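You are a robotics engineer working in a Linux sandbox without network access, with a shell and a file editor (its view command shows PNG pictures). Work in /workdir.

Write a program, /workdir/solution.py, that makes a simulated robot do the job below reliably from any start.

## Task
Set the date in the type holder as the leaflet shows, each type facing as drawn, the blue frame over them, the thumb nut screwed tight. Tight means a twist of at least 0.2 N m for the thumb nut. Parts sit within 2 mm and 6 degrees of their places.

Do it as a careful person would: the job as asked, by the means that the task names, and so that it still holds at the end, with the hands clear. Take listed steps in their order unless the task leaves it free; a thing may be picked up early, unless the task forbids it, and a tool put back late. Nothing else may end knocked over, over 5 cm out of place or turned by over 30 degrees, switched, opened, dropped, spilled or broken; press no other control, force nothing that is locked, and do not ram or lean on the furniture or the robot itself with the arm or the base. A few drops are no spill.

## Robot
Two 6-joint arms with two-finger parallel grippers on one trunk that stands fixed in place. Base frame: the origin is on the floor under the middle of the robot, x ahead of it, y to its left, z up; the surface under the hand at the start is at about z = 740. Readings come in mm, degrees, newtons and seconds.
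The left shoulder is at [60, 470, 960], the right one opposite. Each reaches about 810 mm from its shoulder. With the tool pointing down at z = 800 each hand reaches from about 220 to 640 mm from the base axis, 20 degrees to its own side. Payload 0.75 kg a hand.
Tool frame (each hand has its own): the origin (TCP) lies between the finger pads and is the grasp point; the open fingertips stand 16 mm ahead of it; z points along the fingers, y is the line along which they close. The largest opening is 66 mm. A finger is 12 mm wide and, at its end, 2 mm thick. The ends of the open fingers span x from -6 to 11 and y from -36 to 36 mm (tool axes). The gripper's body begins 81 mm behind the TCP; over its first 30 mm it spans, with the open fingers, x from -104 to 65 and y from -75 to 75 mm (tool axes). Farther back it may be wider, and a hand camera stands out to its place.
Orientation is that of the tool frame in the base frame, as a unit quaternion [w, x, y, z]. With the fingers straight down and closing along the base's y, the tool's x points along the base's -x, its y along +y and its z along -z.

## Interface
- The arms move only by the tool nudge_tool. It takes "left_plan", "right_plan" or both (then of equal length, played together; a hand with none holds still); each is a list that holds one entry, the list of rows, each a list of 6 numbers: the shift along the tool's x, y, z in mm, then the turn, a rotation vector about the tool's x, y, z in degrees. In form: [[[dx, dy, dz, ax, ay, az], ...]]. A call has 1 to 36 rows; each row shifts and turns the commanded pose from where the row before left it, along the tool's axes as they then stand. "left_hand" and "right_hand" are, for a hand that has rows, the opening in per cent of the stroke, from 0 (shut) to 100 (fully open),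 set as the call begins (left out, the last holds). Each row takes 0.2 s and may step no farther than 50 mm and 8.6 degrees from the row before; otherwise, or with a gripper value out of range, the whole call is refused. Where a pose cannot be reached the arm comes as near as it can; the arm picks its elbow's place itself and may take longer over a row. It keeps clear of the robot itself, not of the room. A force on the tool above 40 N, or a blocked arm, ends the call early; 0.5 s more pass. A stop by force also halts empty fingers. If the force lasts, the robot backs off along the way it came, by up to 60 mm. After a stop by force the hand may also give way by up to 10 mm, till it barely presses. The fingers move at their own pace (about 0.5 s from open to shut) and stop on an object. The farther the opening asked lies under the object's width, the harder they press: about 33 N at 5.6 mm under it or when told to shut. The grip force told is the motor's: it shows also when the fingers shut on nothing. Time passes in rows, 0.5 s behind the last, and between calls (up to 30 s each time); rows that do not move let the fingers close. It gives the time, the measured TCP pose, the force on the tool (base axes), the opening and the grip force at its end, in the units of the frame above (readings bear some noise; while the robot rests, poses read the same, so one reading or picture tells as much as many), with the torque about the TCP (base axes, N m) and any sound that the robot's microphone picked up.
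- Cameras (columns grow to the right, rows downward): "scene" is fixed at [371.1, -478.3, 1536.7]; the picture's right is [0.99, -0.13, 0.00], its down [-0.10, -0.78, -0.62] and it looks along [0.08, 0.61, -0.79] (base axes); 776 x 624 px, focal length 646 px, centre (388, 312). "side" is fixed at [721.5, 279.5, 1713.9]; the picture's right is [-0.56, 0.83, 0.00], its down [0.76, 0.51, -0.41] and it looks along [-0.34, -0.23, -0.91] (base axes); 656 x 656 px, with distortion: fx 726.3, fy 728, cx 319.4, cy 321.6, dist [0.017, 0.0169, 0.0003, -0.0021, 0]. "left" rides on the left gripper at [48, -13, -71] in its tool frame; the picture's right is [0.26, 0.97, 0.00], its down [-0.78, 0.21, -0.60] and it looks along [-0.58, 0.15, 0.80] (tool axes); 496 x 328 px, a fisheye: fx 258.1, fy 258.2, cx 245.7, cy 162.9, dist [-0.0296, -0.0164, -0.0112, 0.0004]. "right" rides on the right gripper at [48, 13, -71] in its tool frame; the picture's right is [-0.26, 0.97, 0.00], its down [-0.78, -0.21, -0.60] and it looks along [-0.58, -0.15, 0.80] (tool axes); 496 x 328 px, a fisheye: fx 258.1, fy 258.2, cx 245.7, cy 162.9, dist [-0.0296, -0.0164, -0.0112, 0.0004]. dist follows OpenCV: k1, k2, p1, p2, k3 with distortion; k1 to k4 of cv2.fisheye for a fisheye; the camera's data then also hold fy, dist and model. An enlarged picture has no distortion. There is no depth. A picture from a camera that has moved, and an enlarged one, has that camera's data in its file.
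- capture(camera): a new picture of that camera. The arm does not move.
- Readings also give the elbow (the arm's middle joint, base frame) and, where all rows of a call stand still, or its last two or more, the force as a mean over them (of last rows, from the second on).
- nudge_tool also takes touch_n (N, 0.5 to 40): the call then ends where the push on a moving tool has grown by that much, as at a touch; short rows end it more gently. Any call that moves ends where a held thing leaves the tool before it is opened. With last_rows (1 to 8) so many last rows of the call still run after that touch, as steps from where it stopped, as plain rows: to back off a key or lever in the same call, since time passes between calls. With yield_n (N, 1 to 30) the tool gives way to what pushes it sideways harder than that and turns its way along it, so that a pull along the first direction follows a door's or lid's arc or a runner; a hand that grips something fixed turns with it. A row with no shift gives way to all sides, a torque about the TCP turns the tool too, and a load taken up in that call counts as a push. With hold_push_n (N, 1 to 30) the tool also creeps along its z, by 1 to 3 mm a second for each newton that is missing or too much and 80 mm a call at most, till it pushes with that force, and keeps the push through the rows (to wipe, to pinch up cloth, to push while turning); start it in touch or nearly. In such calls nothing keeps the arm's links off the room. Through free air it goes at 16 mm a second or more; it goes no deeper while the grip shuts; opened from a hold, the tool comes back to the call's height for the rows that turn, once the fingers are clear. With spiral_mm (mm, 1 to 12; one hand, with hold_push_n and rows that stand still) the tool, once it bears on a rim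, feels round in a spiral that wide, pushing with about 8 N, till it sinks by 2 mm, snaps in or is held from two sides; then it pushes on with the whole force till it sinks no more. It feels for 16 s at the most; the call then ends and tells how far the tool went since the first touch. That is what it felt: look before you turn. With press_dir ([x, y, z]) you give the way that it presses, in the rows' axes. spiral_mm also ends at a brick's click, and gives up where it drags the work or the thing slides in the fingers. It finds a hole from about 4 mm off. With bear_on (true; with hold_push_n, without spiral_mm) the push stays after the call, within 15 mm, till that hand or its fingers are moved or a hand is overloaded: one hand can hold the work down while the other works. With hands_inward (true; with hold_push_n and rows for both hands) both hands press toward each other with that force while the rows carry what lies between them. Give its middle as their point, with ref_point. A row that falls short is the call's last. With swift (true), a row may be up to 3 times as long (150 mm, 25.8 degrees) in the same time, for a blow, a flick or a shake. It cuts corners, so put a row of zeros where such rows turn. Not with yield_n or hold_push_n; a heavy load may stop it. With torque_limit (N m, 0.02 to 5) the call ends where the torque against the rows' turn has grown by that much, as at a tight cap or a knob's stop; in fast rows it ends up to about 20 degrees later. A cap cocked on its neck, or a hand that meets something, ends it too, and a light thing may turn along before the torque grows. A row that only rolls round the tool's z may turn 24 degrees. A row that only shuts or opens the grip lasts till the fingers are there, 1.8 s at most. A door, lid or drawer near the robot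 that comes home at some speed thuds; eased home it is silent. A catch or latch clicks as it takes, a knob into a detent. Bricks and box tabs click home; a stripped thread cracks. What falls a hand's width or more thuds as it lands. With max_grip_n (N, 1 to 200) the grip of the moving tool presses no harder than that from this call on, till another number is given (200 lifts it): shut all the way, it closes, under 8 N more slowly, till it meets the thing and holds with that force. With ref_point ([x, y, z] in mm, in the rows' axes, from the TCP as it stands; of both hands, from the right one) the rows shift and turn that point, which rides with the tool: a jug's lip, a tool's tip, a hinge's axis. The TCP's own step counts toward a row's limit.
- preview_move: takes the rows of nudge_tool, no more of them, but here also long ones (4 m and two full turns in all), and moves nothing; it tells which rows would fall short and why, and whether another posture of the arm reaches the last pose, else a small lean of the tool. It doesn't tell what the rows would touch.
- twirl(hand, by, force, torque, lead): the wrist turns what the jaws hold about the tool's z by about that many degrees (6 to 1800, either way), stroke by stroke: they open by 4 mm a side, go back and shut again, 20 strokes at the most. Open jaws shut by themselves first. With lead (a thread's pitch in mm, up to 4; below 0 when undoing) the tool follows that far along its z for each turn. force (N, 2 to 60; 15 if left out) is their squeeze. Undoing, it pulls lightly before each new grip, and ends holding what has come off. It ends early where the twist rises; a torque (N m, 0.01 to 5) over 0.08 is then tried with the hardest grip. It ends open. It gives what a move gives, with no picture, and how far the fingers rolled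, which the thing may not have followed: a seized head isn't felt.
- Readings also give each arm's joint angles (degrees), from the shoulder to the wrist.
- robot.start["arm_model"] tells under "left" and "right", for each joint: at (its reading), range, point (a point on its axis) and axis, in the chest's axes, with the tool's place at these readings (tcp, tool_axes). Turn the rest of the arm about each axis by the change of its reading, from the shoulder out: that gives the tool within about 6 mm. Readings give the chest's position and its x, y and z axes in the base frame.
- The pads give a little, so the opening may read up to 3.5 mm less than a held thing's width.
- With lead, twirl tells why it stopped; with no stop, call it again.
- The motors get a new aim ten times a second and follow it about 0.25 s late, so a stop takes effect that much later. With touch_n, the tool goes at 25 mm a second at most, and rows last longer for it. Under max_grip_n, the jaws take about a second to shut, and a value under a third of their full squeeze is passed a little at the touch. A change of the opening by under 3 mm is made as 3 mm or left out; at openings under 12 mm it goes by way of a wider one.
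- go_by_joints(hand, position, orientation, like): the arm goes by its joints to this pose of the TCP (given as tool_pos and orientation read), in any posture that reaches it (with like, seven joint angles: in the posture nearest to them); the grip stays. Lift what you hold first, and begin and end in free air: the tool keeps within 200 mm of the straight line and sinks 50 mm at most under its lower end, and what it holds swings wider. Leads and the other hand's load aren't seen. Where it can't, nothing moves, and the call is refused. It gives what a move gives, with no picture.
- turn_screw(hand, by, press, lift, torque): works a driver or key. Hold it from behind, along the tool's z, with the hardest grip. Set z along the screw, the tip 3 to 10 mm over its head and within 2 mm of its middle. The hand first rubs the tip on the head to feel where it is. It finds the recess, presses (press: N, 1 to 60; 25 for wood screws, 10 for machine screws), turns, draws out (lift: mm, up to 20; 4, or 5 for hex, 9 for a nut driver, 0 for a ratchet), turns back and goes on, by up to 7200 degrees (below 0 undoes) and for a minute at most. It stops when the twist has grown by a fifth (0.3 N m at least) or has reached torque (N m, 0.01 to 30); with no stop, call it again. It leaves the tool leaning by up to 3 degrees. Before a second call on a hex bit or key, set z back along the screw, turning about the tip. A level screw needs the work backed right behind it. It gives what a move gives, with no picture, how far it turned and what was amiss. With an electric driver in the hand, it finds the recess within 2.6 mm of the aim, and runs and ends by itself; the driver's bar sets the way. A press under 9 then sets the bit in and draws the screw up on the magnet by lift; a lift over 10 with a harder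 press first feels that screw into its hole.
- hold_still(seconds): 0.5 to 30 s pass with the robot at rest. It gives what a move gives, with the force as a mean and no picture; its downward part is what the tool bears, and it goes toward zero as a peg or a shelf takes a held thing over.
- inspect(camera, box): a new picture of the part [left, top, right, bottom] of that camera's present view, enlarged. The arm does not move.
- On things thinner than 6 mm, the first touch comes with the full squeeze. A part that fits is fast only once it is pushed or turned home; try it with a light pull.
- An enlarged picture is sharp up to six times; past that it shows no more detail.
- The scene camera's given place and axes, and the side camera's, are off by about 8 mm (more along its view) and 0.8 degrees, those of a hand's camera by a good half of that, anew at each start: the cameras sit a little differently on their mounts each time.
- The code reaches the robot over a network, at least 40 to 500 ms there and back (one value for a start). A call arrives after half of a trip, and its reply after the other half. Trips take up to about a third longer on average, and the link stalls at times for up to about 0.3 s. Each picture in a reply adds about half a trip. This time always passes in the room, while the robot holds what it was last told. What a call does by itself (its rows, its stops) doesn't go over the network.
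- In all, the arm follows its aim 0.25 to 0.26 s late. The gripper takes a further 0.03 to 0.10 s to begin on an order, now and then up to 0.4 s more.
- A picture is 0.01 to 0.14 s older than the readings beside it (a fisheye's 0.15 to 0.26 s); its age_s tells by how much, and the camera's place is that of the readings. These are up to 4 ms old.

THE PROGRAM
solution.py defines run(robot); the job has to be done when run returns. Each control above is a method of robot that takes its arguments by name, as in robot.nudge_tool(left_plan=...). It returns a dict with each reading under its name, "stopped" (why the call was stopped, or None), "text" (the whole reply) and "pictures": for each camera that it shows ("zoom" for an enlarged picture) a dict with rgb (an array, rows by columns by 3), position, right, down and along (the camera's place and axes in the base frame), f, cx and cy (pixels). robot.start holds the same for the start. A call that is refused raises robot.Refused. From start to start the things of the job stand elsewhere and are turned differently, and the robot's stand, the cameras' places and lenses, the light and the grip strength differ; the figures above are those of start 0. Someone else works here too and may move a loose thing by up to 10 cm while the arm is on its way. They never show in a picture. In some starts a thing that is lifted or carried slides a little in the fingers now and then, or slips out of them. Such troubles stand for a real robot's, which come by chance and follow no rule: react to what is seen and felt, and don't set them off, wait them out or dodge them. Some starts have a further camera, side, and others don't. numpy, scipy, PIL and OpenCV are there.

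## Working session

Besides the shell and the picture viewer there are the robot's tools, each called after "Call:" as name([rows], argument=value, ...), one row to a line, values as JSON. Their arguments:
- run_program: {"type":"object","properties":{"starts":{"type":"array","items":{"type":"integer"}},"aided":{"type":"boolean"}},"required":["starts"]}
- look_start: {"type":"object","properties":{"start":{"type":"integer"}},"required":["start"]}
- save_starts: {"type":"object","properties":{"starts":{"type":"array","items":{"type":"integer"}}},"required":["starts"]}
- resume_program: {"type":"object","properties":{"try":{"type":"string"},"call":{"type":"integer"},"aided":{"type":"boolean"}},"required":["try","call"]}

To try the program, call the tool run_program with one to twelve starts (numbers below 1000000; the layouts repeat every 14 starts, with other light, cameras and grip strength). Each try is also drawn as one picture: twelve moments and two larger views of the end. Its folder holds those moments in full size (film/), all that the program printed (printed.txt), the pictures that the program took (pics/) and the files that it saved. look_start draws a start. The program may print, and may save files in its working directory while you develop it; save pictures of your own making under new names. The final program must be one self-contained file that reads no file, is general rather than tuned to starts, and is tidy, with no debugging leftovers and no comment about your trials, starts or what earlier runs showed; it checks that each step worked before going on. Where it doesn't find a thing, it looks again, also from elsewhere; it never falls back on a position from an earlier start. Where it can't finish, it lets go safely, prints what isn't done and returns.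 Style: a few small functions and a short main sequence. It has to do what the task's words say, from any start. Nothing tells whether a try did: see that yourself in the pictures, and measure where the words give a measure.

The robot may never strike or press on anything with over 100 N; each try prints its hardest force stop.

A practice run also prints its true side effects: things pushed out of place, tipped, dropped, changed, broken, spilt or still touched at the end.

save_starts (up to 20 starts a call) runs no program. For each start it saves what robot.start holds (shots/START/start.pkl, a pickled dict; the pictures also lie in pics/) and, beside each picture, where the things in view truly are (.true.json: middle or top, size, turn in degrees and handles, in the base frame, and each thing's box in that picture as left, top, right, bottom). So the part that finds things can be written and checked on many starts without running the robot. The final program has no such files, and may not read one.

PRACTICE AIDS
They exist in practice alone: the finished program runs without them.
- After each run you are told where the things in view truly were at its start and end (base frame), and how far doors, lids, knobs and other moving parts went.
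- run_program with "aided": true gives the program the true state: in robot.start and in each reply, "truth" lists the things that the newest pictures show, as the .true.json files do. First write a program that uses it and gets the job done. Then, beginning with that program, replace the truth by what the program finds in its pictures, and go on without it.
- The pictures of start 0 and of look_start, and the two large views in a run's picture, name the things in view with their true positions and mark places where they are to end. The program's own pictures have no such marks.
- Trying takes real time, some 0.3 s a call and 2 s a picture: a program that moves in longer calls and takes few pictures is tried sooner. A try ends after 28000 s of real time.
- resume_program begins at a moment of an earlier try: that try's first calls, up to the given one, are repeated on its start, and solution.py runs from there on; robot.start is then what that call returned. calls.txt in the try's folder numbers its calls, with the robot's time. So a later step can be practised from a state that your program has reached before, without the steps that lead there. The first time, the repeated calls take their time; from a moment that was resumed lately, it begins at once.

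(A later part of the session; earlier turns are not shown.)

Call:
run_program(starts=[129], aided=true)

```text
start 129: the program ran to its end; ended at 2026 s after 949 calls; force stops 0; side effects: filler cup tipped; filler hopper tipped; filler cup was pushed out of place; filler hopper was pushed out of place; picture: runs/046_start129/film.png
truly, at the start (base frame, mm): type holder middle [338.0, 169.0, 761.0], turned 61.0 degrees; figure one type middle [621.0, -396.0, 755.0], turned -112.0 degrees; letter kay type middle [419.0, -416.0, 755.0], turned -76.0 degrees; figure two type middle [391.0, -262.0, 755.0], turned -138.0 degrees; figure seven type middle [554.0, -157.0, 755.0], turned -73.0 degrees; figure two type middle [454.0, -370.0, 763.0], turned -28.0 degrees; blue clamp frame middle [576.0, 237.0, 758.0], turned -100.0 degrees; thumb nut middle [508.0, -12.0, 746.0], turned 127.0 degrees; figure five type middle [456.0, -220.0, 763.0], turned -84.0 degrees; type board middle [492.0, -285.0, 744.0], turned -84.0 degrees; figure three type middle [521.0, -282.0, 763.0], turned -84.0 degrees; frame rest middle [576.0, 237.0, 748.0], turned -100.0 degrees; date type leaflet middle [755.0, -130.0, 873.0], turned -94.0 degrees
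truly, at the end (base frame, mm): type holder middle [334.0, 172.0, 761.0], turned 65.0 degrees; figure one type middle [347.0, 201.0, 767.0], turned 65.0 degrees; letter kay type middle [329.0, 162.0, 767.0], turned 65.0 degrees; figure two type middle [367.0, 242.0, 767.0], turned 65.0 degrees; figure seven type middle [359.0, 225.0, 767.0], turned 65.0 degrees; figure two type middle [340.0, 184.0, 767.0], turned 66.0 degrees; blue clamp frame middle [348.0, 203.0, 768.0], turned -115.0 degrees; thumb nut middle [386.0, 281.0, 776.0], turned 78.0 degrees; figure five type middle [456.0, -220.0, 763.0], turned -84.0 degrees; type board middle [492.0, -285.0, 744.0], turned -84.0 degrees
left 126 [430.  -46.  753.5   0.  127.3 127.3] 49.99999999995899 39.99999999999999
right 185 [370.    0.  752.  169.1  61.6   0. ] 50.000000000000014 39.999999999999986
Setback: the nut is upside down.
Setback: a part is not where it was.
Setback: a part is not where it was.
done 7
```

View /workdir/runs/046_start129/film.png

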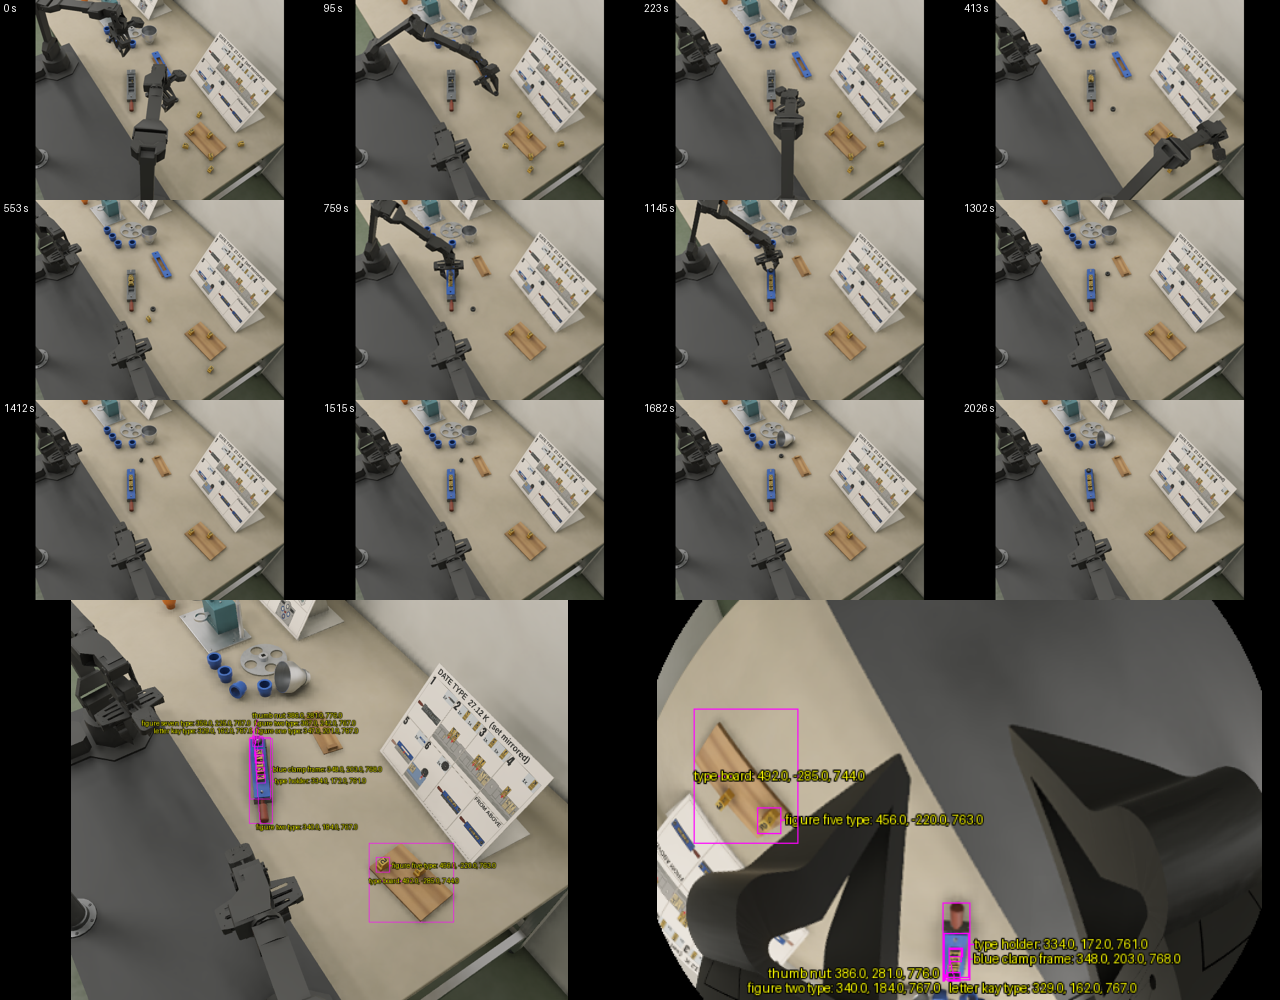

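```bash
cd /workdir; grep "MOVE\|FAILED\|nip\|LOOK" runs/046_start129/log.txt | cut -c1-220; ls runs/046_start129/film
```

```text
[90] MOVE 0 set_down TYPE 2 [ 389.2 -265.2  754.5] right 14.36 0.00 15.40 [310. -40. 740.   0.   0.   0.]
[117] MOVE 0 fit TYPE 2 [320.5 -47.2 754.5] left 7.09 0.00 19.30 [44.5  0.  12.   0.   0.   0. ]
[148] MOVE 1 set_down TYPE 7 [ 550.5 -161.5  754.5] right 39.13 10.00 15.40 [310. -40. 740.   0.   0.   0.]
[176] MOVE 1 fit TYPE 7 [316.  -46.1 754.5] left 20.55 0.00 19.30 [26.  0. 12.  0.  0.  0.]
[209] MOVE 2 set_down TYPE 1 [ 616.4 -399.1  754.5] right 42.69 10.00 19.30 [310. -40. 740.   0.   0.   0.]
[241] MOVE 2 fit TYPE 1 [318.2 -46.  754.5] left 17.62 0.00 19.30 [-1.1  0.  12.   0.   0.   0. ]
[275] MOVE 3 set_down TYPE 2 [ 451.5 -372.8  762.6] right 33.90 0.00 19.30 [310. -40. 740.   0.   0.   0.]
[302] MOVE 3 fit TYPE 2 [319.9 -44.  754.5] left 20.33 0.00 19.30 [-19.6   0.   12.    0.    0.    0. ]
[337] MOVE 4 set_down TYPE K [ 416.4 -418.3  754.5] right 16.99 0.00 19.30 [310. -40. 740.   0.   0.   0.]
[365] MOVE 4 fit TYPE K [319.9 -42.9 754.5] left 1.20 0.00 19.30 [-44.6   0.   12.    0.    0.    0. ]
[400] MOVE 5 fit FRAME None [573.3 229.7 758.5] left 20.00 0.00 41.40 [ 0.  0. 25.  0.  0.  0.]
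[438] MOVE 6 fit NUT None [372.7  -0.9 746. ] left 16.12 0.00 27 [ 88.    0.   37.7   0.    0.  -30. ]
[615] FAILED the nut is upside down
[643] LOOK left [452.7 224.7 856.   23.5 178.5  -0. ]
[647] MOVE 6 set_down NUT None [473.5 218.2 746. ] left 279.96 40.00 27 [487.9 325.6 752.9  89.   15.7  15.7]
[673] LOOK left [475.  335.  863.4  46.6 173.9  -0. ]
[677] MOVE 6 set_down NUT None [492.5 323.4 753.4] left 72.32 40.00 27 [430. 380. 740.   0.   0. -20.]
[686] FAILED a part is not where it was
[703] LOOK left [474.9 335.  863.4  46.6 173.9  -0. ]
[707] MOVE 6 set_down NUT None [492.4 323.7 753.4] left 72.30 40.00 27 [430. 380. 740.   0.   0. 160.]
[717] FAILED a part is not where it was
[734] LOOK left [474.9 335.  863.4  46.6 173.9  -0. ]
[738] MOVE 6 set_down NUT None [493.2 323.9 753.8] left 275.56 10.07 27 [430.  374.  752.9 -90.    0.   -0. ]
[765] LOOK left [413.3 390.5 863.4  46.6 173.9  -0. ]
[771] LOOK left [317.7 175.1 870.5  46.6 173.9  -0. ]
[775] MOVE 6 set_down NUT None [432.7 379.  753.4] left 65.51 50.00 27 [510. 360. 740.   0.   0.   0.]
[805] LOOK left [495.4 371.2 856.   46.6 173.9  -0. ]
[808] MOVE 6 fit NUT None [513.3 360.  746. ] left 16.18 0.00 27 [ 88.    0.   37.7   0.    0.  -30. ]
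[944] nip 0.06 [0.0, -0.0, -0.04, 0.2, 0.34, 0.41] [26.2, 25.8, 25.5, 25.1, 25.1, 25.1] 24.30
00_0s.png
01_95s.png
02_223s.png
03_413s.png
04_553s.png
05_759s.png
06_1145s.png
07_1302s.png
08_1412s.png
09_1515s.png
10_1682s.png
11_2026s.png
```

```bash
cd /workdir; sed -n '735,812p' runs/046_start129/calls.txt | cut -c1-150 | head -90; ls runs/046_start129/pics | awk -F_ '$1>=735 && $1<=812' | tr '\n' ' '
```

```text
735 1522.7 s capture
736 1523.0 s inspect
737 1528.7 s nudge_tool
738 1530.0 s capture
739 1548.2 s nudge_tool
740 1553.4 s nudge_tool
741 1553.6 s inspect
742 1555.8 s nudge_tool
743 1556.0 s inspect
744 1557.9 s nudge_tool
745 1558.9 s nudge_tool
746 1559.8 s nudge_tool
747 1561.4 s nudge_tool
748 1561.6 s inspect
749 1562.7 s nudge_tool
750 1563.8 s nudge_tool
751 1565.7 s nudge_tool
752 1568.1 s nudge_tool
753 1575.4 s nudge_tool
754 1575.6 s inspect
755 1577.7 s nudge_tool
756 1580.6 s nudge_tool
757 1581.5 s nudge_tool
758 1583.5 s nudge_tool
759 1585.4 s nudge_tool
760 1587.3 s nudge_tool
761 1595.3 s nudge_tool
762 1595.5 s capture
763 1595.9 s inspect
764 1598.6 s nudge_tool
765 1603.2 s nudge_tool
766 1603.4 s capture
767 1603.8 s inspect
768 1604.8 s inspect
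769 1610.0 s nudge_tool
770 1612.0 s nudge_tool
771 1615.8 s nudge_tool
772 1616.0 s capture
773 1616.3 s inspect
774 1620.8 s nudge_tool
775 1622.1 s capture
776 1628.0 s nudge_tool
777 1635.0 s nudge_tool
778 1635.3 s inspect
779 1637.5 s nudge_tool
780 1637.7 s inspect
781 1639.8 s nudge_tool
782 1640.8 s nudge_tool
783 1642.3 s nudge_tool
784 1642.5 s inspect
785 1643.9 s nudge_tool
786 1644.9 s nudge_tool
787 1645.8 s nudge_tool
788 1646.8 s nudge_tool
789 1648.8 s nudge_tool
790 1651.1 s nudge_tool
791 1659.1 s nudge_tool
792 1660.6 s nudge_tool
793 1660.8 s inspect
794 1663.0 s nudge_tool
795 1663.9 s nudge_tool
796 1666.9 s nudge_tool
797 1667.8 s nudge_tool
798 1669.8 s nudge_tool
799 1671.7 s nudge_tool
800 1674.2 s nudge_tool
801 1682.0 s nudge_tool
802 1682.2 s capture
803 1682.6 s inspect
804 1684.8 s nudge_tool
805 1690.0 s nudge_tool
806 1690.3 s capture
807 1690.6 s inspect
808 1696.0 s nudge_tool
809 1699.3 s nudge_tool
810 1705.7 s nudge_tool
811 1706.0 s inspect
812 1708.6 s nudge_tool
736_zoom.json 736_zoom.png 740_scene.json 740_scene.png 741_zoom.json 741_zoom.png 742_zoom.json 742_zoom.png 743_zoom.json 743_zoom.png 744_zoom.json 744_zoom.png 745_zoom.json 745_zoom.png 746_zoom.json 746_zoom.png 749_zoom.json 749_zoom.png 751_scene.json 751_scene.png 754_left.json 754_left.png 755_zoom.json 755_zoom.png 757_scene.json 757_scene.png 760_zoom.json 760_zoom.png 762_zoom.json 762_zoom.png 767_zoom.json 767_zoom.png 771_scene.json 771_scene.png 772_zoom.json 772_zoom.png 773_zoom.json 773_zoom.png 774_zoom.json 774_zoom.png 775_zoom.json 775_zoom.png 776_zoom.json 776_zoom.png 777_zoom.json 777_zoom.png 780_zoom.json 780_zoom.png 782_scene.json 782_scene.png 785_left.json 785_left.png 786_zoom.json 786_zoom.png 788_scene.json 788_scene.png 791_zoom.json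 791_zoom.png 793_zoom.json 793_zoom.png 798_zoom.json 798_zoom.png 804_zoom.json 804_zoom.png 812_scene.json 812_scene.png 
```

```bash
cd /workdir/dev; cat p1_geom.py p3_arm.py
```

```text
"""Sets the date 27.12 K in the type holder, lays the blue frame over it and tightens the thumb nut.

Lengths are in mm and angles in degrees; poses are 4 x 4 matrices in the base frame. The fixed cameras
find the parts roughly. Each grasp and each fit is steered by the hand's camera, which matches the
parts' edges to the shapes below. Parts that lie badly or far away are first set down in a better place.
"""
import collections
import contextlib
import functools
import itertools
from typing import NamedTuple

import cv2
import numpy as np
from scipy.spatial import ConvexHull
from scipy.spatial.transform import Rotation

TABLE, REACH_Y = 740.0, 440.0  # the table's height; how far to each side the job's things are put
UP = np.array([0.0, 0.0, 1.0])
# The leaflet's types in the order of its steps: the glyph and its pocket's place along the holder.
DATE = (("2", 44.5), ("7", 26.0), ("1", -1.05), ("2", -19.6), ("K", -44.6))
POCKET_FLOOR, FRAME_SEAT, NUT_SEAT, NUT_START, STUD_TOP, STUD_X = 12.0, 25.0, 30.0, 37.7, 41.3, 88.0
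PITCH = 1.25
TIGHT, ENOUGH = 0.38, 0.24  # the twist in N m that the nut is given if the grip holds; the least that counts


class Failed(Exception):
    """A step did not work; the message says which."""


# ---------------------------------------------------------------- poses

def turn(x=0.0, y=0.0, z=0.0):
    T = np.eye(4)
    T[:3, :3] = Rotation.from_rotvec([x, y, z], degrees=True).as_matrix()
    return T


def shift(x=0.0, y=0.0, z=0.0):
    T = np.eye(4)
    T[:3, 3] = x, y, z
    return T


def as_pose(v):
    return shift(*v[:3]) @ turn(*v[3:])


def as_vector(T):
    return np.r_[T[:3, 3], Rotation.from_matrix(T[:3, :3]).as_rotvec(degrees=True)]


def carry(T, points):
    """Points (n x 3) moved by a pose, or by each of many poses."""
    return np.asarray(points, float) @ np.swapaxes(T[..., :3, :3], -1, -2) + T[..., None, :3, 3]


def placed(T, point):
    """The pose T with its origin put at a point."""
    return shift(*(point - T[:3, 3])) @ T


def about(point, rotation):
    """A turn about a point."""
    return shift(*point) @ rotation @ shift(*-point)


def swing(a, b):
    """The shortest turn that takes direction a to direction b."""
    axis = np.cross(a, b)
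    return turn(*unit(axis) * np.degrees(np.arctan2(norm(axis), np.dot(a, b))))


def levelled(T, point):
    """The pose turned about a point till the axis nearest to the vertical is vertical."""
    axis = max(np.vstack([T[:3, :3].T, -T[:3, :3].T]), key=lambda way: way[2])
    return about(point, swing(axis, UP)) @ T


def apart(A, B):
    """The distance and the angle between two poses."""
    v = as_vector(inv(A) @ B)
    return norm(v[:3]), norm(v[3:])


def norm(v):
    return np.linalg.norm(v, axis=-1)


def unit(v):
    return v / (norm(v)[..., None] + 1e-12)


inv = np.linalg.inv


# ---------------------------------------------------------------- shapes of the things

def line(*points):
    return list(zip(points, points[1:]))


def rectangle(x0, x1, y0, y1, z):
    return line((x0, y0, z), (x1, y0, z), (x1, y1, z), (x0, y1, z), (x0, y0, z))


def box_edges(x0, x1, y0, y1, z0, z1):
    posts = [((x, y, z0), (x, y, z1)) for x in (x0, x1) for y in (y0, y1)]
    return rectangle(x0, x1, y0, y1, z0) + rectangle(x0, x1, y0, y1, z1) + posts


def box(x0, x1, y0, y1, z0, z1):
    return np.array(list(itertools.product((x0, x1), (y0, y1), (z0, z1))), float)


def arc(x, y, radius, start=0, end=360, steps=16):
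    angles = np.radians(np.linspace(start, end, steps + 1))
    return list(zip(x + radius * np.cos(angles), y + radius * np.sin(angles)))


def ring(x, z, radius, steps=16):
    return [(u, v, z) for u, v in arc(x, 0, radius, steps=steps)]


def along(edges, spacing):
    """Points along straight edges, and the edges' directions there."""
    points, ways = [], []
    for a, b in np.array(edges, float):
        n = max(1, round(norm(b - a) / spacing))
        points += [a + (b - a) * (k + 0.5) / n for k in range(n)]
        ways += [unit(b - a)] * n
    return np.array(points), np.array(ways)


class Shape:
    """Edges that show in pictures, round rods whose outline shows, and convex solids that hide both."""

    def __init__(self, edges, solids, spacing, rods=(), twins=(np.eye(4),)):
        self.points, self.ways = along(edges, spacing)
        self.edges, self.spacing, self.rods, self.twins = np.array(edges, float), spacing, rods, twins
        self.solids = [np.array(s, float) for s in solids]
        self.faces = [np.unique(ConvexHull(s).equations.round(5), axis=0) for s in self.solids]
        self.corners = np.vstack(self.solids)
        self.low, self.high = self.corners.min(0), self.corners.max(0)
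        self.middle, self.radius = (self.low + self.high) / 2, norm(self.high - self.low) / 2
        struts = {tuple(sorted(map(tuple, s[list(pair)]))) for s in self.solids for face in ConvexHull(s).simplices
                  for pair in itertools.combinations(face, 2)}
        self.skin = np.unique(np.vstack([self.corners, along(list(struts), 14 if self.radius < 200 else 100)[0]]), axis=0)

    def distance(self, points):
        """Roughly how far points lie outside the solids."""
        return np.min([(points @ faces[:, :3].T + faces[:, 3]).max(-1) for faces in self.faces], axis=0)

    def hides(self, points, eye):
        hidden = np.zeros(len(points), bool)
        for faces in self.faces:
            start = points @ faces[:, :3].T + faces[:, 3] + 0.25
            slope = (eye - points) @ faces[:, :3].T + 1e-9
            enter = np.where(slope < 0, -start / slope, 0).max(1)
            leave = np.where(slope > 0, -start / slope, 1).min(1)
            hidden |= np.maximum(enter, 0) < np.minimum(leave, 1)
        return hidden

    def seen_from(self, eye):
        """Points on the edges that show from a place, and the edges' directions there."""
        points, ways = self.points, self.ways
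        for a, b, radius in self.rods:
            a, b = np.array(a, float), np.array(b, float)
            side = unit(np.cross(b - a, eye - a)) * radius
            p, w = along([(a + side, b + side), (a - side, b - side)], self.spacing)
            points, ways = np.vstack([points, p]), np.vstack([ways, w])
        shown = ~self.hides(points, eye)
        return points[shown], ways[shown]


def bulk(*solids):
    """A shape that only takes up room."""
    return Shape([((0, 0, 0), (0, 0, 1))], solids, 1.0)


def holder_shape():
    """The handle points along -x and the front, with the label, faces -y."""
    dot = (10.3, 14.55, -8.9, -4.2, 20.9, 40.6)
    edges = box_edges(*dot) + box_edges(-104, 104, -24.1, 24.1, 0, 24.5)[8:] + rectangle(-104, 104, -24.1, 24.1, 0)
    solids = [box(*dot), box(-104, 104, -24.1, 24.1, 0, POCKET_FLOOR - 2.5), box(-169, -112, -7, 7, 5, 20)]
    for s in (1, -1):
        edges += rectangle(72.4 * s, 104 * s, -24.1, 24.1, 24.5)
        edges += [((-72.4, y * s, 21), (72.4, y * s, 21)) for y in (16, 24.1)]
        solids += [box(72.4 * s, 104 * s, -24.1, 24.1, 0, 24.5), box(-72.4, 72.4, 16 * s, 24.1 * s, 0, 21)]
    for x0, x1 in ((-71, -54.4), (-34.85, -29.35), (8.7, 16.2), (54.3, 71)):
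        edges += rectangle(x0, x1, -14.55, 14.55, 20.9)
        solids.append(box(x0, x1, -14.55, 14.55, 0, 20.9))
    edges += line(*ring(STUD_X, STUD_TOP, 3.1, 10)) + line(*ring(-STUD_X, 36.2, 2.1, 8))
    solids += [box(85.5, 90.5, -2.5, 2.5, 24, 41), box(-90.5, -85.5, -2.5, 2.5, 24, 35)]
    rods = [((STUD_X, 0, 26), (STUD_X, 0, 39), 4), ((-STUD_X, 0, 26), (-STUD_X, 0, 32), 4),
            ((-120, 0, 12.7), (-160, 0, 12.7), 10.55)]
    return Shape(edges, solids, 2.5, rods)


def type_shape():
    foot, head = (-8, 8, -14, 14, 0, 12.7), (-7.85, 7.85, -9.95, 9.95, 12.7, 28.9)
    return Shape(box_edges(*foot) + box_edges(*head)[4:], [box(*foot), box(*head[:4], 12, 28.9)], 1.5)


def frame_shape():
    edges = []
    for z, s in itertools.product((0, 5), (1, -1)):
        edges += [((-98, 21 * s, z), (98, 21 * s, z)), ((104 * s, -15, z), (104 * s, 15, z)),
                  ((-55, 11.1 * s, z), (55, 11.1 * s, z)), ((55 * s, -11.1, z), (55 * s, 11.1, z))]
    edges += line(*ring(STUD_X, 5, 4.6, 12)) + line(*ring(-STUD_X, 5, 4.6, 12))
    solids = [b for s in (1, -1) for b in (box(55 * s, 104 * s, -21, 21, 0, 5), box(-104, 104, 11.1 * s, 21 * s, 0, 5))]
    return Shape(edges, solids, 2.5, twins=(np.eye(4), turn(z=180)))


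def nut_shape():
    angles = np.radians(np.arange(0, 361, 5))
    radii, edges = 14 - 1.3 * np.abs(np.cos(6 * angles)) ** 1.5, []
    for rim, face in ((1, 0), (11, 12)):
        edges += line(*[(r * np.cos(a), r * np.sin(a), rim) for r, a in zip(radii, angles)]) + line(*ring(0, face, 4.25, 20))
    twins = [turn(z=z) for z in range(0, 360, 30)]
    return Shape(edges, [ring(0, 0, 12.9, 12) + ring(0, 12, 12.9, 12)], 1.2, [((0, 0, 2), (0, 0, 10), 13.8)], twins)


def wooden_shape(*blocks):
    """The solids are a little lower than the blocks, as the fingertips may come down to them."""
    edges = [edge for block in blocks for edge in box_edges(*block)]
    return Shape(edges, [box(*block[:4], -6, block[5] - 2.5) for block in blocks], 4)


def leaflet_shape():
    """A sheet that leans back over its foot; its front faces -y."""
    sheet = [(-210, -96.5, 1), (210, -96.5, 1), (210, 56.5, 265), (-210, 56.5, 265)]
    return Shape(line(*sheet, sheet[0]), [sheet + [(-210, 96.5, 0), (210, 96.5, 0)]], 6)


@functools.cache
def finger_shape(gap):
    """Both fingers in the tool's frame, with the edges of their outline as the hand's camera sees it."""
    edges, solids = [], []
    for s in (1, -1):
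        def at(x, y, z):
            return x, s * (gap / 2 + y), z
        edges += line(at(-16.9, 3.86, -24), at(-3, 0, 16), at(6.95, 0, 16)) + line(at(6.95, 1.76, 16), at(13.05, 15.05, -14))
        solids.append([at(-3, 0, 16), at(6.95, 0, 16), at(-3, 1.76, 16), at(6.95, 1.76, 16),
                       at(-23, 5.5, -42), at(30, 5.5, -42), at(-13, 27.5, -42), at(18.8, 27.5, -42)])
    return Shape(edges, solids, 1.0)


@functools.cache
def hand_shape(gap):
    """The fingers, their carriers, the camera and the gripper's body."""
    carriers = [box(-32, 32, s * gap / 2, s * (gap / 2 + 44), -81, -42) for s in (1, -1)]
    body = [box(28, 70, -36, 36, -110, -62), box(-108, 60, -78, 78, -200, -78)]
    return bulk(*finger_shape(gap).solids, *carriers, *body)


HOLDER, TYPE, FRAME, NUT = holder_shape(), type_shape(), frame_shape(), nut_shape()
BOARD, LEAFLET = wooden_shape((-90, 90, -55, 55, 0, 8)), leaflet_shape()
REST = wooden_shape((-80, 80, -30, 30, 0, 4), (-75, -65, -15, 15, 4, 16), (65, 75, -15, 15, 4, 16))
UNKNOWN = bulk(box(-60, 60, -60, 60, 0, 100))  # the room that is left round a thing not made out

# The middle lines of the mirrored glyphs on a type's face.
GLYPHS = {
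    "1": [[(3, 4), (-0.8, 7), (-0.8, -7)]],
    "2": [arc(0, 3.3, 4, 10, 215) + [(4.1, -7.1), (-4.1, -7.1)]],
    "3": [arc(0, 3.6, 3.5, 30, 270) + arc(0, -3.3, 3.8, 90, 325)],
    "5": [[(-4, 7.1), (3.3, 7.1)] + arc(0.3, -2.8, 4.3, 40, 320)],
    "7": [[(4, 7.1), (-4.4, 7.1), (1, -6.9)]],
    "K": [[(3.9, 7), (3.9, -7.1)], [(3.9, -1.6), (-4.4, 6.8)], [(0.8, 1), (-4.4, -7.1)]],
}


class Thing:
    def __init__(self, shape, pose, glyph=None):
        self.shape, self.pose, self.glyph = shape, pose, glyph
        self.doubted = False  # whether a hand's camera should have a look at it first

    @property
    def middle(self):
        return carry(self.pose, [self.shape.middle])[0]

    def hides(self, points, eye):
        back = inv(self.pose)
        return self.shape.hides(carry(back, points), carry(back, [eye])[0])


class Step(NamedTuple):
    name: str
    shape: Shape
    glyph: str
    seat: np.ndarray  # the part's pose in the holder's frame; the nut's where the thread begins


STEPS = [Step("type " + glyph, TYPE, glyph, shift(x, 0, POCKET_FLOOR)) for glyph, x in DATE]
STEPS += [Step("frame", FRAME, None, shift(z=FRAME_SEAT)), Step("thumb nut", NUT, None, shift(STUD_X, 0, NUT_START))]
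STAND = Thing(bulk(box(-300, 208, -700, 700, 0, 840)), np.eye(4))  # the robot's own


@functools.cache
def assembly(done):
    """The holder with the parts of that many steps in it."""
    parts = [(HOLDER, np.eye(4))] + [(step.shape, step.seat) for step in STEPS[:done]]
    edges = np.vstack([carry(pose, shape.edges) for shape, pose in parts])
    return Shape(edges, [carry(pose, solid) for shape, pose in parts for solid in shape.solids], 2.0, HOLDER.rods)


def clearance(shape, poses, things, floor=TABLE):
    """Roughly how far a shape at each of these poses stays from the things and above the floor, up to 30 mm."""
    least = np.minimum(carry(poses, shape.corners)[..., 2].min(1) - floor + 2.5, 30)
    for thing in [STAND, *things]:
        relative = inv(thing.pose) @ poses
        near = shape.distance(carry(inv(relative), [thing.shape.middle])[:, 0]) < thing.shape.radius + least
        if near.any():
            ours = thing.shape.distance(carry(relative[near], shape.skin)).min(1)
            theirs = shape.distance(carry(inv(relative[near]), thing.shape.skin)).min(1)
            least[near] = np.min([least[near], ours, theirs], axis=0)
    return least


# ---------------------------------------------------------------- the arms

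SHOULDER = {"left": np.array([60.0, 470.0, 960.0]), "right": np.array([60.0, -470.0, 960.0])}
UPPER_ARM, ARM_BEND, FOREARM, HAND = 305.9, 11.31, 300.0, 199.8
LOWEST_ELBOW = (302.0, 48.0)  # out from the shoulder and above it
JOINT_LOW, JOINT_HIGH = np.array([-174, -103, 12, -173, 5, -174]), np.array([174, 70, 176, 173, 125, 174])
STICTION = np.array([0.27, 0.65, 0.35, 0.05, 0.0, 0.35])  # how far a motor's aim must lead before its joint moves
LEARNING = np.array([0.3, 0.4, 0.3, 0.1, 0.1, 0.2])  # the share of a joint's miss that is taken to last
STROKE, TIP = 66.0, 16.0


def tool_pose(side, q):
    """The tool's pose for six joint angles: swivel, shoulder, elbow, roll, pitch, roll."""
    upper = shift(*SHOULDER[side]) @ turn(z=q[0]) @ turn(y=q[1] + ARM_BEND) @ shift(z=UPPER_ARM)
    fore = upper @ turn(y=q[2] - ARM_BEND) @ shift(z=FOREARM)
    return fore @ turn(z=q[3]) @ turn(y=q[4]) @ turn(z=q[5]) @ shift(z=HAND)


def joints(side, T):
    """The joint angles for one tool pose or many. A pose too far away gives the stretched arm."""
    x, y, z = np.moveaxis(T[..., :3, 3] - HAND * T[..., :3, 2] - SHOULDER[side], -1, 0)
    d = np.clip(np.sqrt(x * x + y * y + z * z), 20, UPPER_ARM + FOREARM - 0.01)
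    swivel = np.arctan2(y, x)
    upper = np.arctan2(np.hypot(x, y), z) - np.arccos((UPPER_ARM ** 2 + d * d - FOREARM ** 2) / (2 * UPPER_ARM * d))
    elbow = np.arccos((d * d - UPPER_ARM ** 2 - FOREARM ** 2) / (2 * UPPER_ARM * FOREARM))
    fore = Rotation.from_euler("ZY", np.stack([swivel, upper + elbow], -1).reshape(-1, 2)).as_matrix()
    M = np.swapaxes(fore, 1, 2).reshape(*x.shape, 3, 3) @ T[..., :3, :3]
    wrist = (np.arctan2(M[..., 1, 2], M[..., 0, 2]), np.arccos(np.clip(M[..., 2, 2], -1, 1)),
             np.arctan2(M[..., 2, 1], -M[..., 2, 0]))
    return np.degrees(np.stack([swivel, upper, elbow, *wrist], -1)) + [0, -ARM_BEND, ARM_BEND, 0, 0, 0]


def leeway(side, T):
    """By how many degrees the joints keep within their range at these poses, and by how many mm the wrist in reach."""
    q = joints(side, T)
    spare = np.minimum(q - JOINT_LOW, JOINT_HIGH - q)
    wrist = T[..., :3, 3] - HAND * T[..., :3, 2] - SHOULDER[side]
    reach = FOREARM - np.hypot(norm(wrist[..., :2]) - LOWEST_ELBOW[0], wrist[..., 2] - LOWEST_ELBOW[1])
    return np.minimum(spare[..., [0, 2, 3, 4, 5]].min(-1), reach)


class Arm:
    """One arm with its hand and camera. It moves by the readings, corrected by a bearing on the holder."""

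    def __init__(self, robot, side):
        self.robot, self.side, self.reply = robot, side, robot.start
        self.twist, self.offset = np.eye(4), np.zeros(3)  # take the tool's pose as read to the true one
        self.forget()
        self.load = self.origin = None  # the thing in the fingers, with its pose in the tool's frame; where it was taken
        self.setbacks = collections.Counter()  # how often each grasp has failed in this step
        self.wide = Picture(robot.start["pictures"][side])
        self.mount = self.given_mount = inv(self.reading) @ self.wide.pose
        self.calibrated = self.parked = False

    def forget(self):
        self.drift = np.zeros(6)  # how far the joints come to rest off their aim, beyond the usual sag
        self.aim = None  # the commanded pose, while it is known
        self.landmark = None  # where the holder stood at the last bearing

    @property
    def reading(self):
        w, x, y, z = self.reply[self.side + "_orientation"]
        return as_pose(np.r_[self.reply[self.side + "_tool_pos"], Rotation.from_quat([x, y, z, w]).as_rotvec(degrees=True)])

    def believed(self, reading):
        return placed(self.twist @ reading, reading[:3, 3] + self.offset)

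    def as_read(self, poses):
        read = inv(self.twist) @ poses
        read[..., :3, 3] = poses[..., :3, 3] - self.offset
        return read

    @property
    def pose(self):
        return self.believed(self.reading)

    @property
    def q(self):
        return joints(self.side, self.reading)

    @property
    def gap(self):
        return self.reply[self.side + "_finger_gap"]

    @property
    def fingers(self):
        return Thing(finger_shape(round(self.gap)), self.pose)

    def joints_for(self, pose):
        return np.clip(joints(self.side, self.as_read(pose)), JOINT_LOW, JOINT_HIGH)

    def sag(self, q):
        reach = np.sin(np.radians([q[1] + ARM_BEND, q[1] + q[2]]))
        return self.drift + [0, 0.75 * reach[0] + 0.55 * reach[1], 0.52 * reach[1], 0, 0, 0]

    def send(self, rows, **options):
        """Runs rows of steps along the tool's axes."""
        self.parked = False
        for k in range(0, len(rows), 36):
            self.reply = self.robot.nudge_tool(**{self.side + "_plan": [rows[k:k + 36]]}, **options)
            if self.reply["stopped"]:
                self.aim = None
                raise Failed(f"the {self.side} arm was stopped: {self.reply['stopped']}")

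    def command(self, path, **options):
        """Sends the motors' aim through a list of joint angles."""
        if self.aim is None:
            self.regain_aim()
        poses, rows = [self.aim] + [tool_pose(self.side, q) for q in path], []
        for a, b in zip(poses, poses[1:]):
            step = as_vector(inv(a) @ b)
            n = int(max(norm(step[:3]) / 45, norm(step[3:]) / 8)) + 1
            rows += [as_vector(inv(as_pose(step * k / n)) @ as_pose(step * (k + 1) / n)).tolist() for k in range(n)]
        self.send(rows, **options)
        self.aim = poses[-1]

    def regain_aim(self):
        """Makes the commanded pose a known one again."""
        q = self.q - self.sag(self.q)
        aim = tool_pose(self.side, q)
        x, y, z, w = Rotation.from_matrix(aim[:3, :3]).as_quat().tolist()
        like = np.insert(q * ([-1, 1, 1, -1, 1, -1] if self.side == "left" else 1), 2, 0).tolist()
        self.reply = self.robot.go_by_joints(hand=self.side, position=aim[:3, 3].tolist(), orientation=[w, x, y, z], like=like)
        self.aim = aim

    def follow(self, path, learn=True, **options):
        """Brings the joints themselves through a list of angles, leading each by its sag and its stiction."""
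        steps = np.diff([self.q] + path, axis=0)
        moving = np.abs(steps.sum(0)) > 0.04
        lead = np.where(moving, np.sign(steps[len(steps) // 2:].sum(0)) * STICTION, 0)
        self.command([q + lead - self.sag(q) for q in path], **options)
        miss = self.q - path[-1]
        if np.abs(miss).max() > 2.5:  # a row may have fallen short
            self.aim = None
        elif learn:
            self.drift = np.clip(self.drift + LEARNING * np.clip(miss, -0.6, 0.6) * moving, -1.5, 1.5)

    def relax(self):
        """Stops pressing on what the hand has met."""
        self.command([self.q - self.sag(self.q)])

    def haul(self, poses):
        """Goes through poses against friction, leading on by as much as the arm lags at the end."""
        path = np.array([self.joints_for(pose) for pose in poses])
        self.command([q - self.sag(q) for q in path])
        for _ in range(4):
            if apart(self.pose, poses[-1])[0] > 6:
                aim, lag = joints(self.side, self.aim), path[-1] - self.q
                self.command([aim + lag * share for share in np.linspace(0.1, 0.7, 5)])
        self.relax()

    def travel(self, pose, things):
        """Moves through free air by the joints, on the lowest arch that keeps clear of the things."""
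        start, end = self.q, self.joints_for(pose)
        n = int(max(apart(self.pose, pose)[0] / 22, np.abs(end - start).max() / 5)) + 3
        share = (1 - np.cos(np.linspace(0, np.pi, n + 1)))[:, None] / 2
        middle, paths = tool_pose(self.side, (start + end) / 2), []
        inward = unit((SHOULDER[self.side] - middle[:3, 3]) * [1, 1, 0])
        for up, back in ((0, 0), (25, 10), (50, 30), (90, 70), (120, 140)):
            arch = joints(self.side, shift(*(up * UP + back * inward)) @ middle) - (start + end) / 2
            path = start + (end - start) * share + arch * np.sin(np.pi * share)
            room = self.room(np.array([self.believed(tool_pose(self.side, q)) for q in path]), things)
            paths.append((min(room.min(), min(room[0], room[-1], 28) - 2), -up, list(path[1:])))
        self.follow(max(paths)[2])

    def room(self, poses, things):
        """How far the hand and its load stay from the things at these poses."""
        room = clearance(hand_shape(round(self.gap)), poses, things)
        return np.minimum(room, clearance(self.load.shape, poses @ self.load.pose, things)) if self.load else room

    def glide(self, pose, pace=8.0, **options):
        """Moves on a straight line."""
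        start = self.pose
        step = as_vector(inv(start) @ pose)
        n = int(max(norm(step[:3]) / pace, norm(step[3:]) / 4)) + 1
        self.follow([self.joints_for(start @ as_pose(step * (k + 1) / n)) for k in range(n)], **options)

    def settle(self, pose, within, point=(0, 0, TIP), tries=7):
        """Moves to a pose till a point of the tool is that near its place. The wrist alone does the last bit."""
        for _ in range(tries):
            now = self.pose
            miss = carry(pose, [point])[0] - carry(now, [point])[0]
            if norm(miss[:2]) < within and abs(miss[2]) < within + 0.7 and apart(now, pose)[1] < 0.7 + within:
                return True
            wrist = carry(now, [(0, 0, -HAND)])[0]
            aimed = swing(pose[:3, :3] @ np.add(point, (0, 0, HAND)), carry(pose, [point])[0] - wrist) @ pose
            aimed = placed(aimed, wrist) @ shift(z=HAND)
            short = carry(aimed, [point])[0] - carry(pose, [point])[0]
            if apart(aimed, pose)[1] < 0.6 and norm(short[:2]) < within / 2 and abs(short[2]) < within + 0.7:
                self.follow([self.joints_for(aimed)])
            else:
                self.glide(pose)
        return False

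    def feel_round(self):
        """Presses the load down lightly and feels round for a way in."""
        options = {self.side + "_plan": [[[0.0] * 6] * 5], "press_dir": (-self.pose[2, :3]).tolist()}
        self.reply, self.aim = self.robot.nudge_tool(hold_push_n=8, spiral_mm=4, **options), None

    def screw(self):
        """Rolls the tool on as far as the wrist goes, following the thread. Tells whether the twist rose and stopped it."""
        rows = [[0, 0, PITCH * 8 / 360, 0, 0, 8]] * int(np.clip((164 - self.q[5]) / 8, 1, 36))
        self.reply, self.aim = self.robot.nudge_tool(**{self.side + "_plan": [rows]}, torque_limit=0.2), None
        return "torque" in (self.reply["stopped"] or "")

    def roll(self):
        """Rolls the tool on a little. Returns the twist against that, which includes the wrist's friction."""
        self.send([[0, 0, 0, 0, 0, 1.5]] * 2 + [[0] * 6] * 3)
        self.aim = None
        return -self.reading[:3, 2] @ self.reply[self.side + "_ft_torque"]

    def park(self, things):
        """Folds the arm away over the robot's stand."""
        self.travel(self.believed(tool_pose(self.side, [80 if self.side == "right" else -80, -30, 135, 0, 75, 0])), things)
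        self.parked = True

    def grip(self, gap):
        """Opens or shuts the fingers where the hand is."""
        self.send([[0.0] * 6] * 5, **{self.side + "_hand": float(np.clip(100 * gap / STROKE, 0, 100))})

    def look(self, point=None, radius=None):
        """The hand camera's whole view, or that within a radius of a point, enlarged."""
        self.wide.pose = self.pose @ self.mount
        if point is None:
            return Picture(self.robot.capture(camera=self.side)["pictures"][self.side], self.wide.pose)
        return enlarge(self.robot, self.side, self.wide, point, radius)

    def calibrate(self):
        """Finds how the camera sits on its mount from the open fingertips in its picture."""
        self.mount, open_fingers = self.given_mount, finger_shape.__wrapped__(self.gap)
        open_fingers.faces = []
        picture = self.look(carry(self.pose, [(0, 0, 8)])[0], 48)
        poses = [shift(*picture.pose[:3, 2] * d) @ self.pose for d in range(-15, 16, 3)]
        starts, shrink = slide_onto_edges(picture, open_fingers, poses, 16)
        starts = [placed(self.pose, carry(start, [(0, 0, TIP)])[0]) @ shift(z=-TIP) for start in starts]
        seen, found = max((fit_edges(picture, open_fingers, start, (), 3 * shrink + 2, PARALLEL)
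                           for start in starts), key=lambda fit: fit[1], default=(None, 0))
        if found > 0.7:
            self.mount, self.calibrated = inv(seen) @ picture.pose, True
        note("calibrate", self.side, found)

    def register(self, seen, known):
        """Corrects the tool's pose, given that a thing at a known pose was seen at another."""
        true = known @ inv(seen) @ self.pose
        self.twist, self.offset = placed(true @ inv(self.reading), np.zeros(3)), true[:3, 3] - self.reading[:3, 3]
        STAND.pose = shift(*self.offset)


def enlarge(robot, camera, wide, point, radius):
    """An enlarged picture of what a camera shows within a radius of a point."""
    half = np.clip(radius * wide.scale(point), wide.size[0] / 14, wide.size[1] / 2 - 1)
    middle = np.clip(wide.pixels(point), half, wide.size - half)
    corners = np.r_[middle - half, middle + half].round().astype(int).tolist()
    return Picture(robot.inspect(camera=camera, box=corners)["pictures"]["zoom"], wide.pose)
```

```bash
cd /workdir; ls runs/046_start129/pics | grep scene.png | tail -12 | tr '\n' ' '; cd runs/046_start129; python3 - <<'E'
from PIL import Image
import glob
fs=sorted(glob.glob('pics/*_scene.png'),key=lambda f:int(f.split('/')[1].split('_')[0]))[-12:]
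W=Image.new('RGB',(4*420,3*360))
for i,f in enumerate(fs):
    W.paste(Image.open(f).crop((180,0,460,240)).resize((420,360)),((i%4)*420,(i//4)*360))
W.save('/workdir/v/a.png')
E
```

```text
697_scene.png 720_scene.png 727_scene.png 740_scene.png 751_scene.png 757_scene.png 771_scene.png 782_scene.png 788_scene.png 812_scene.png 825_scene.png 852_scene.png 
```

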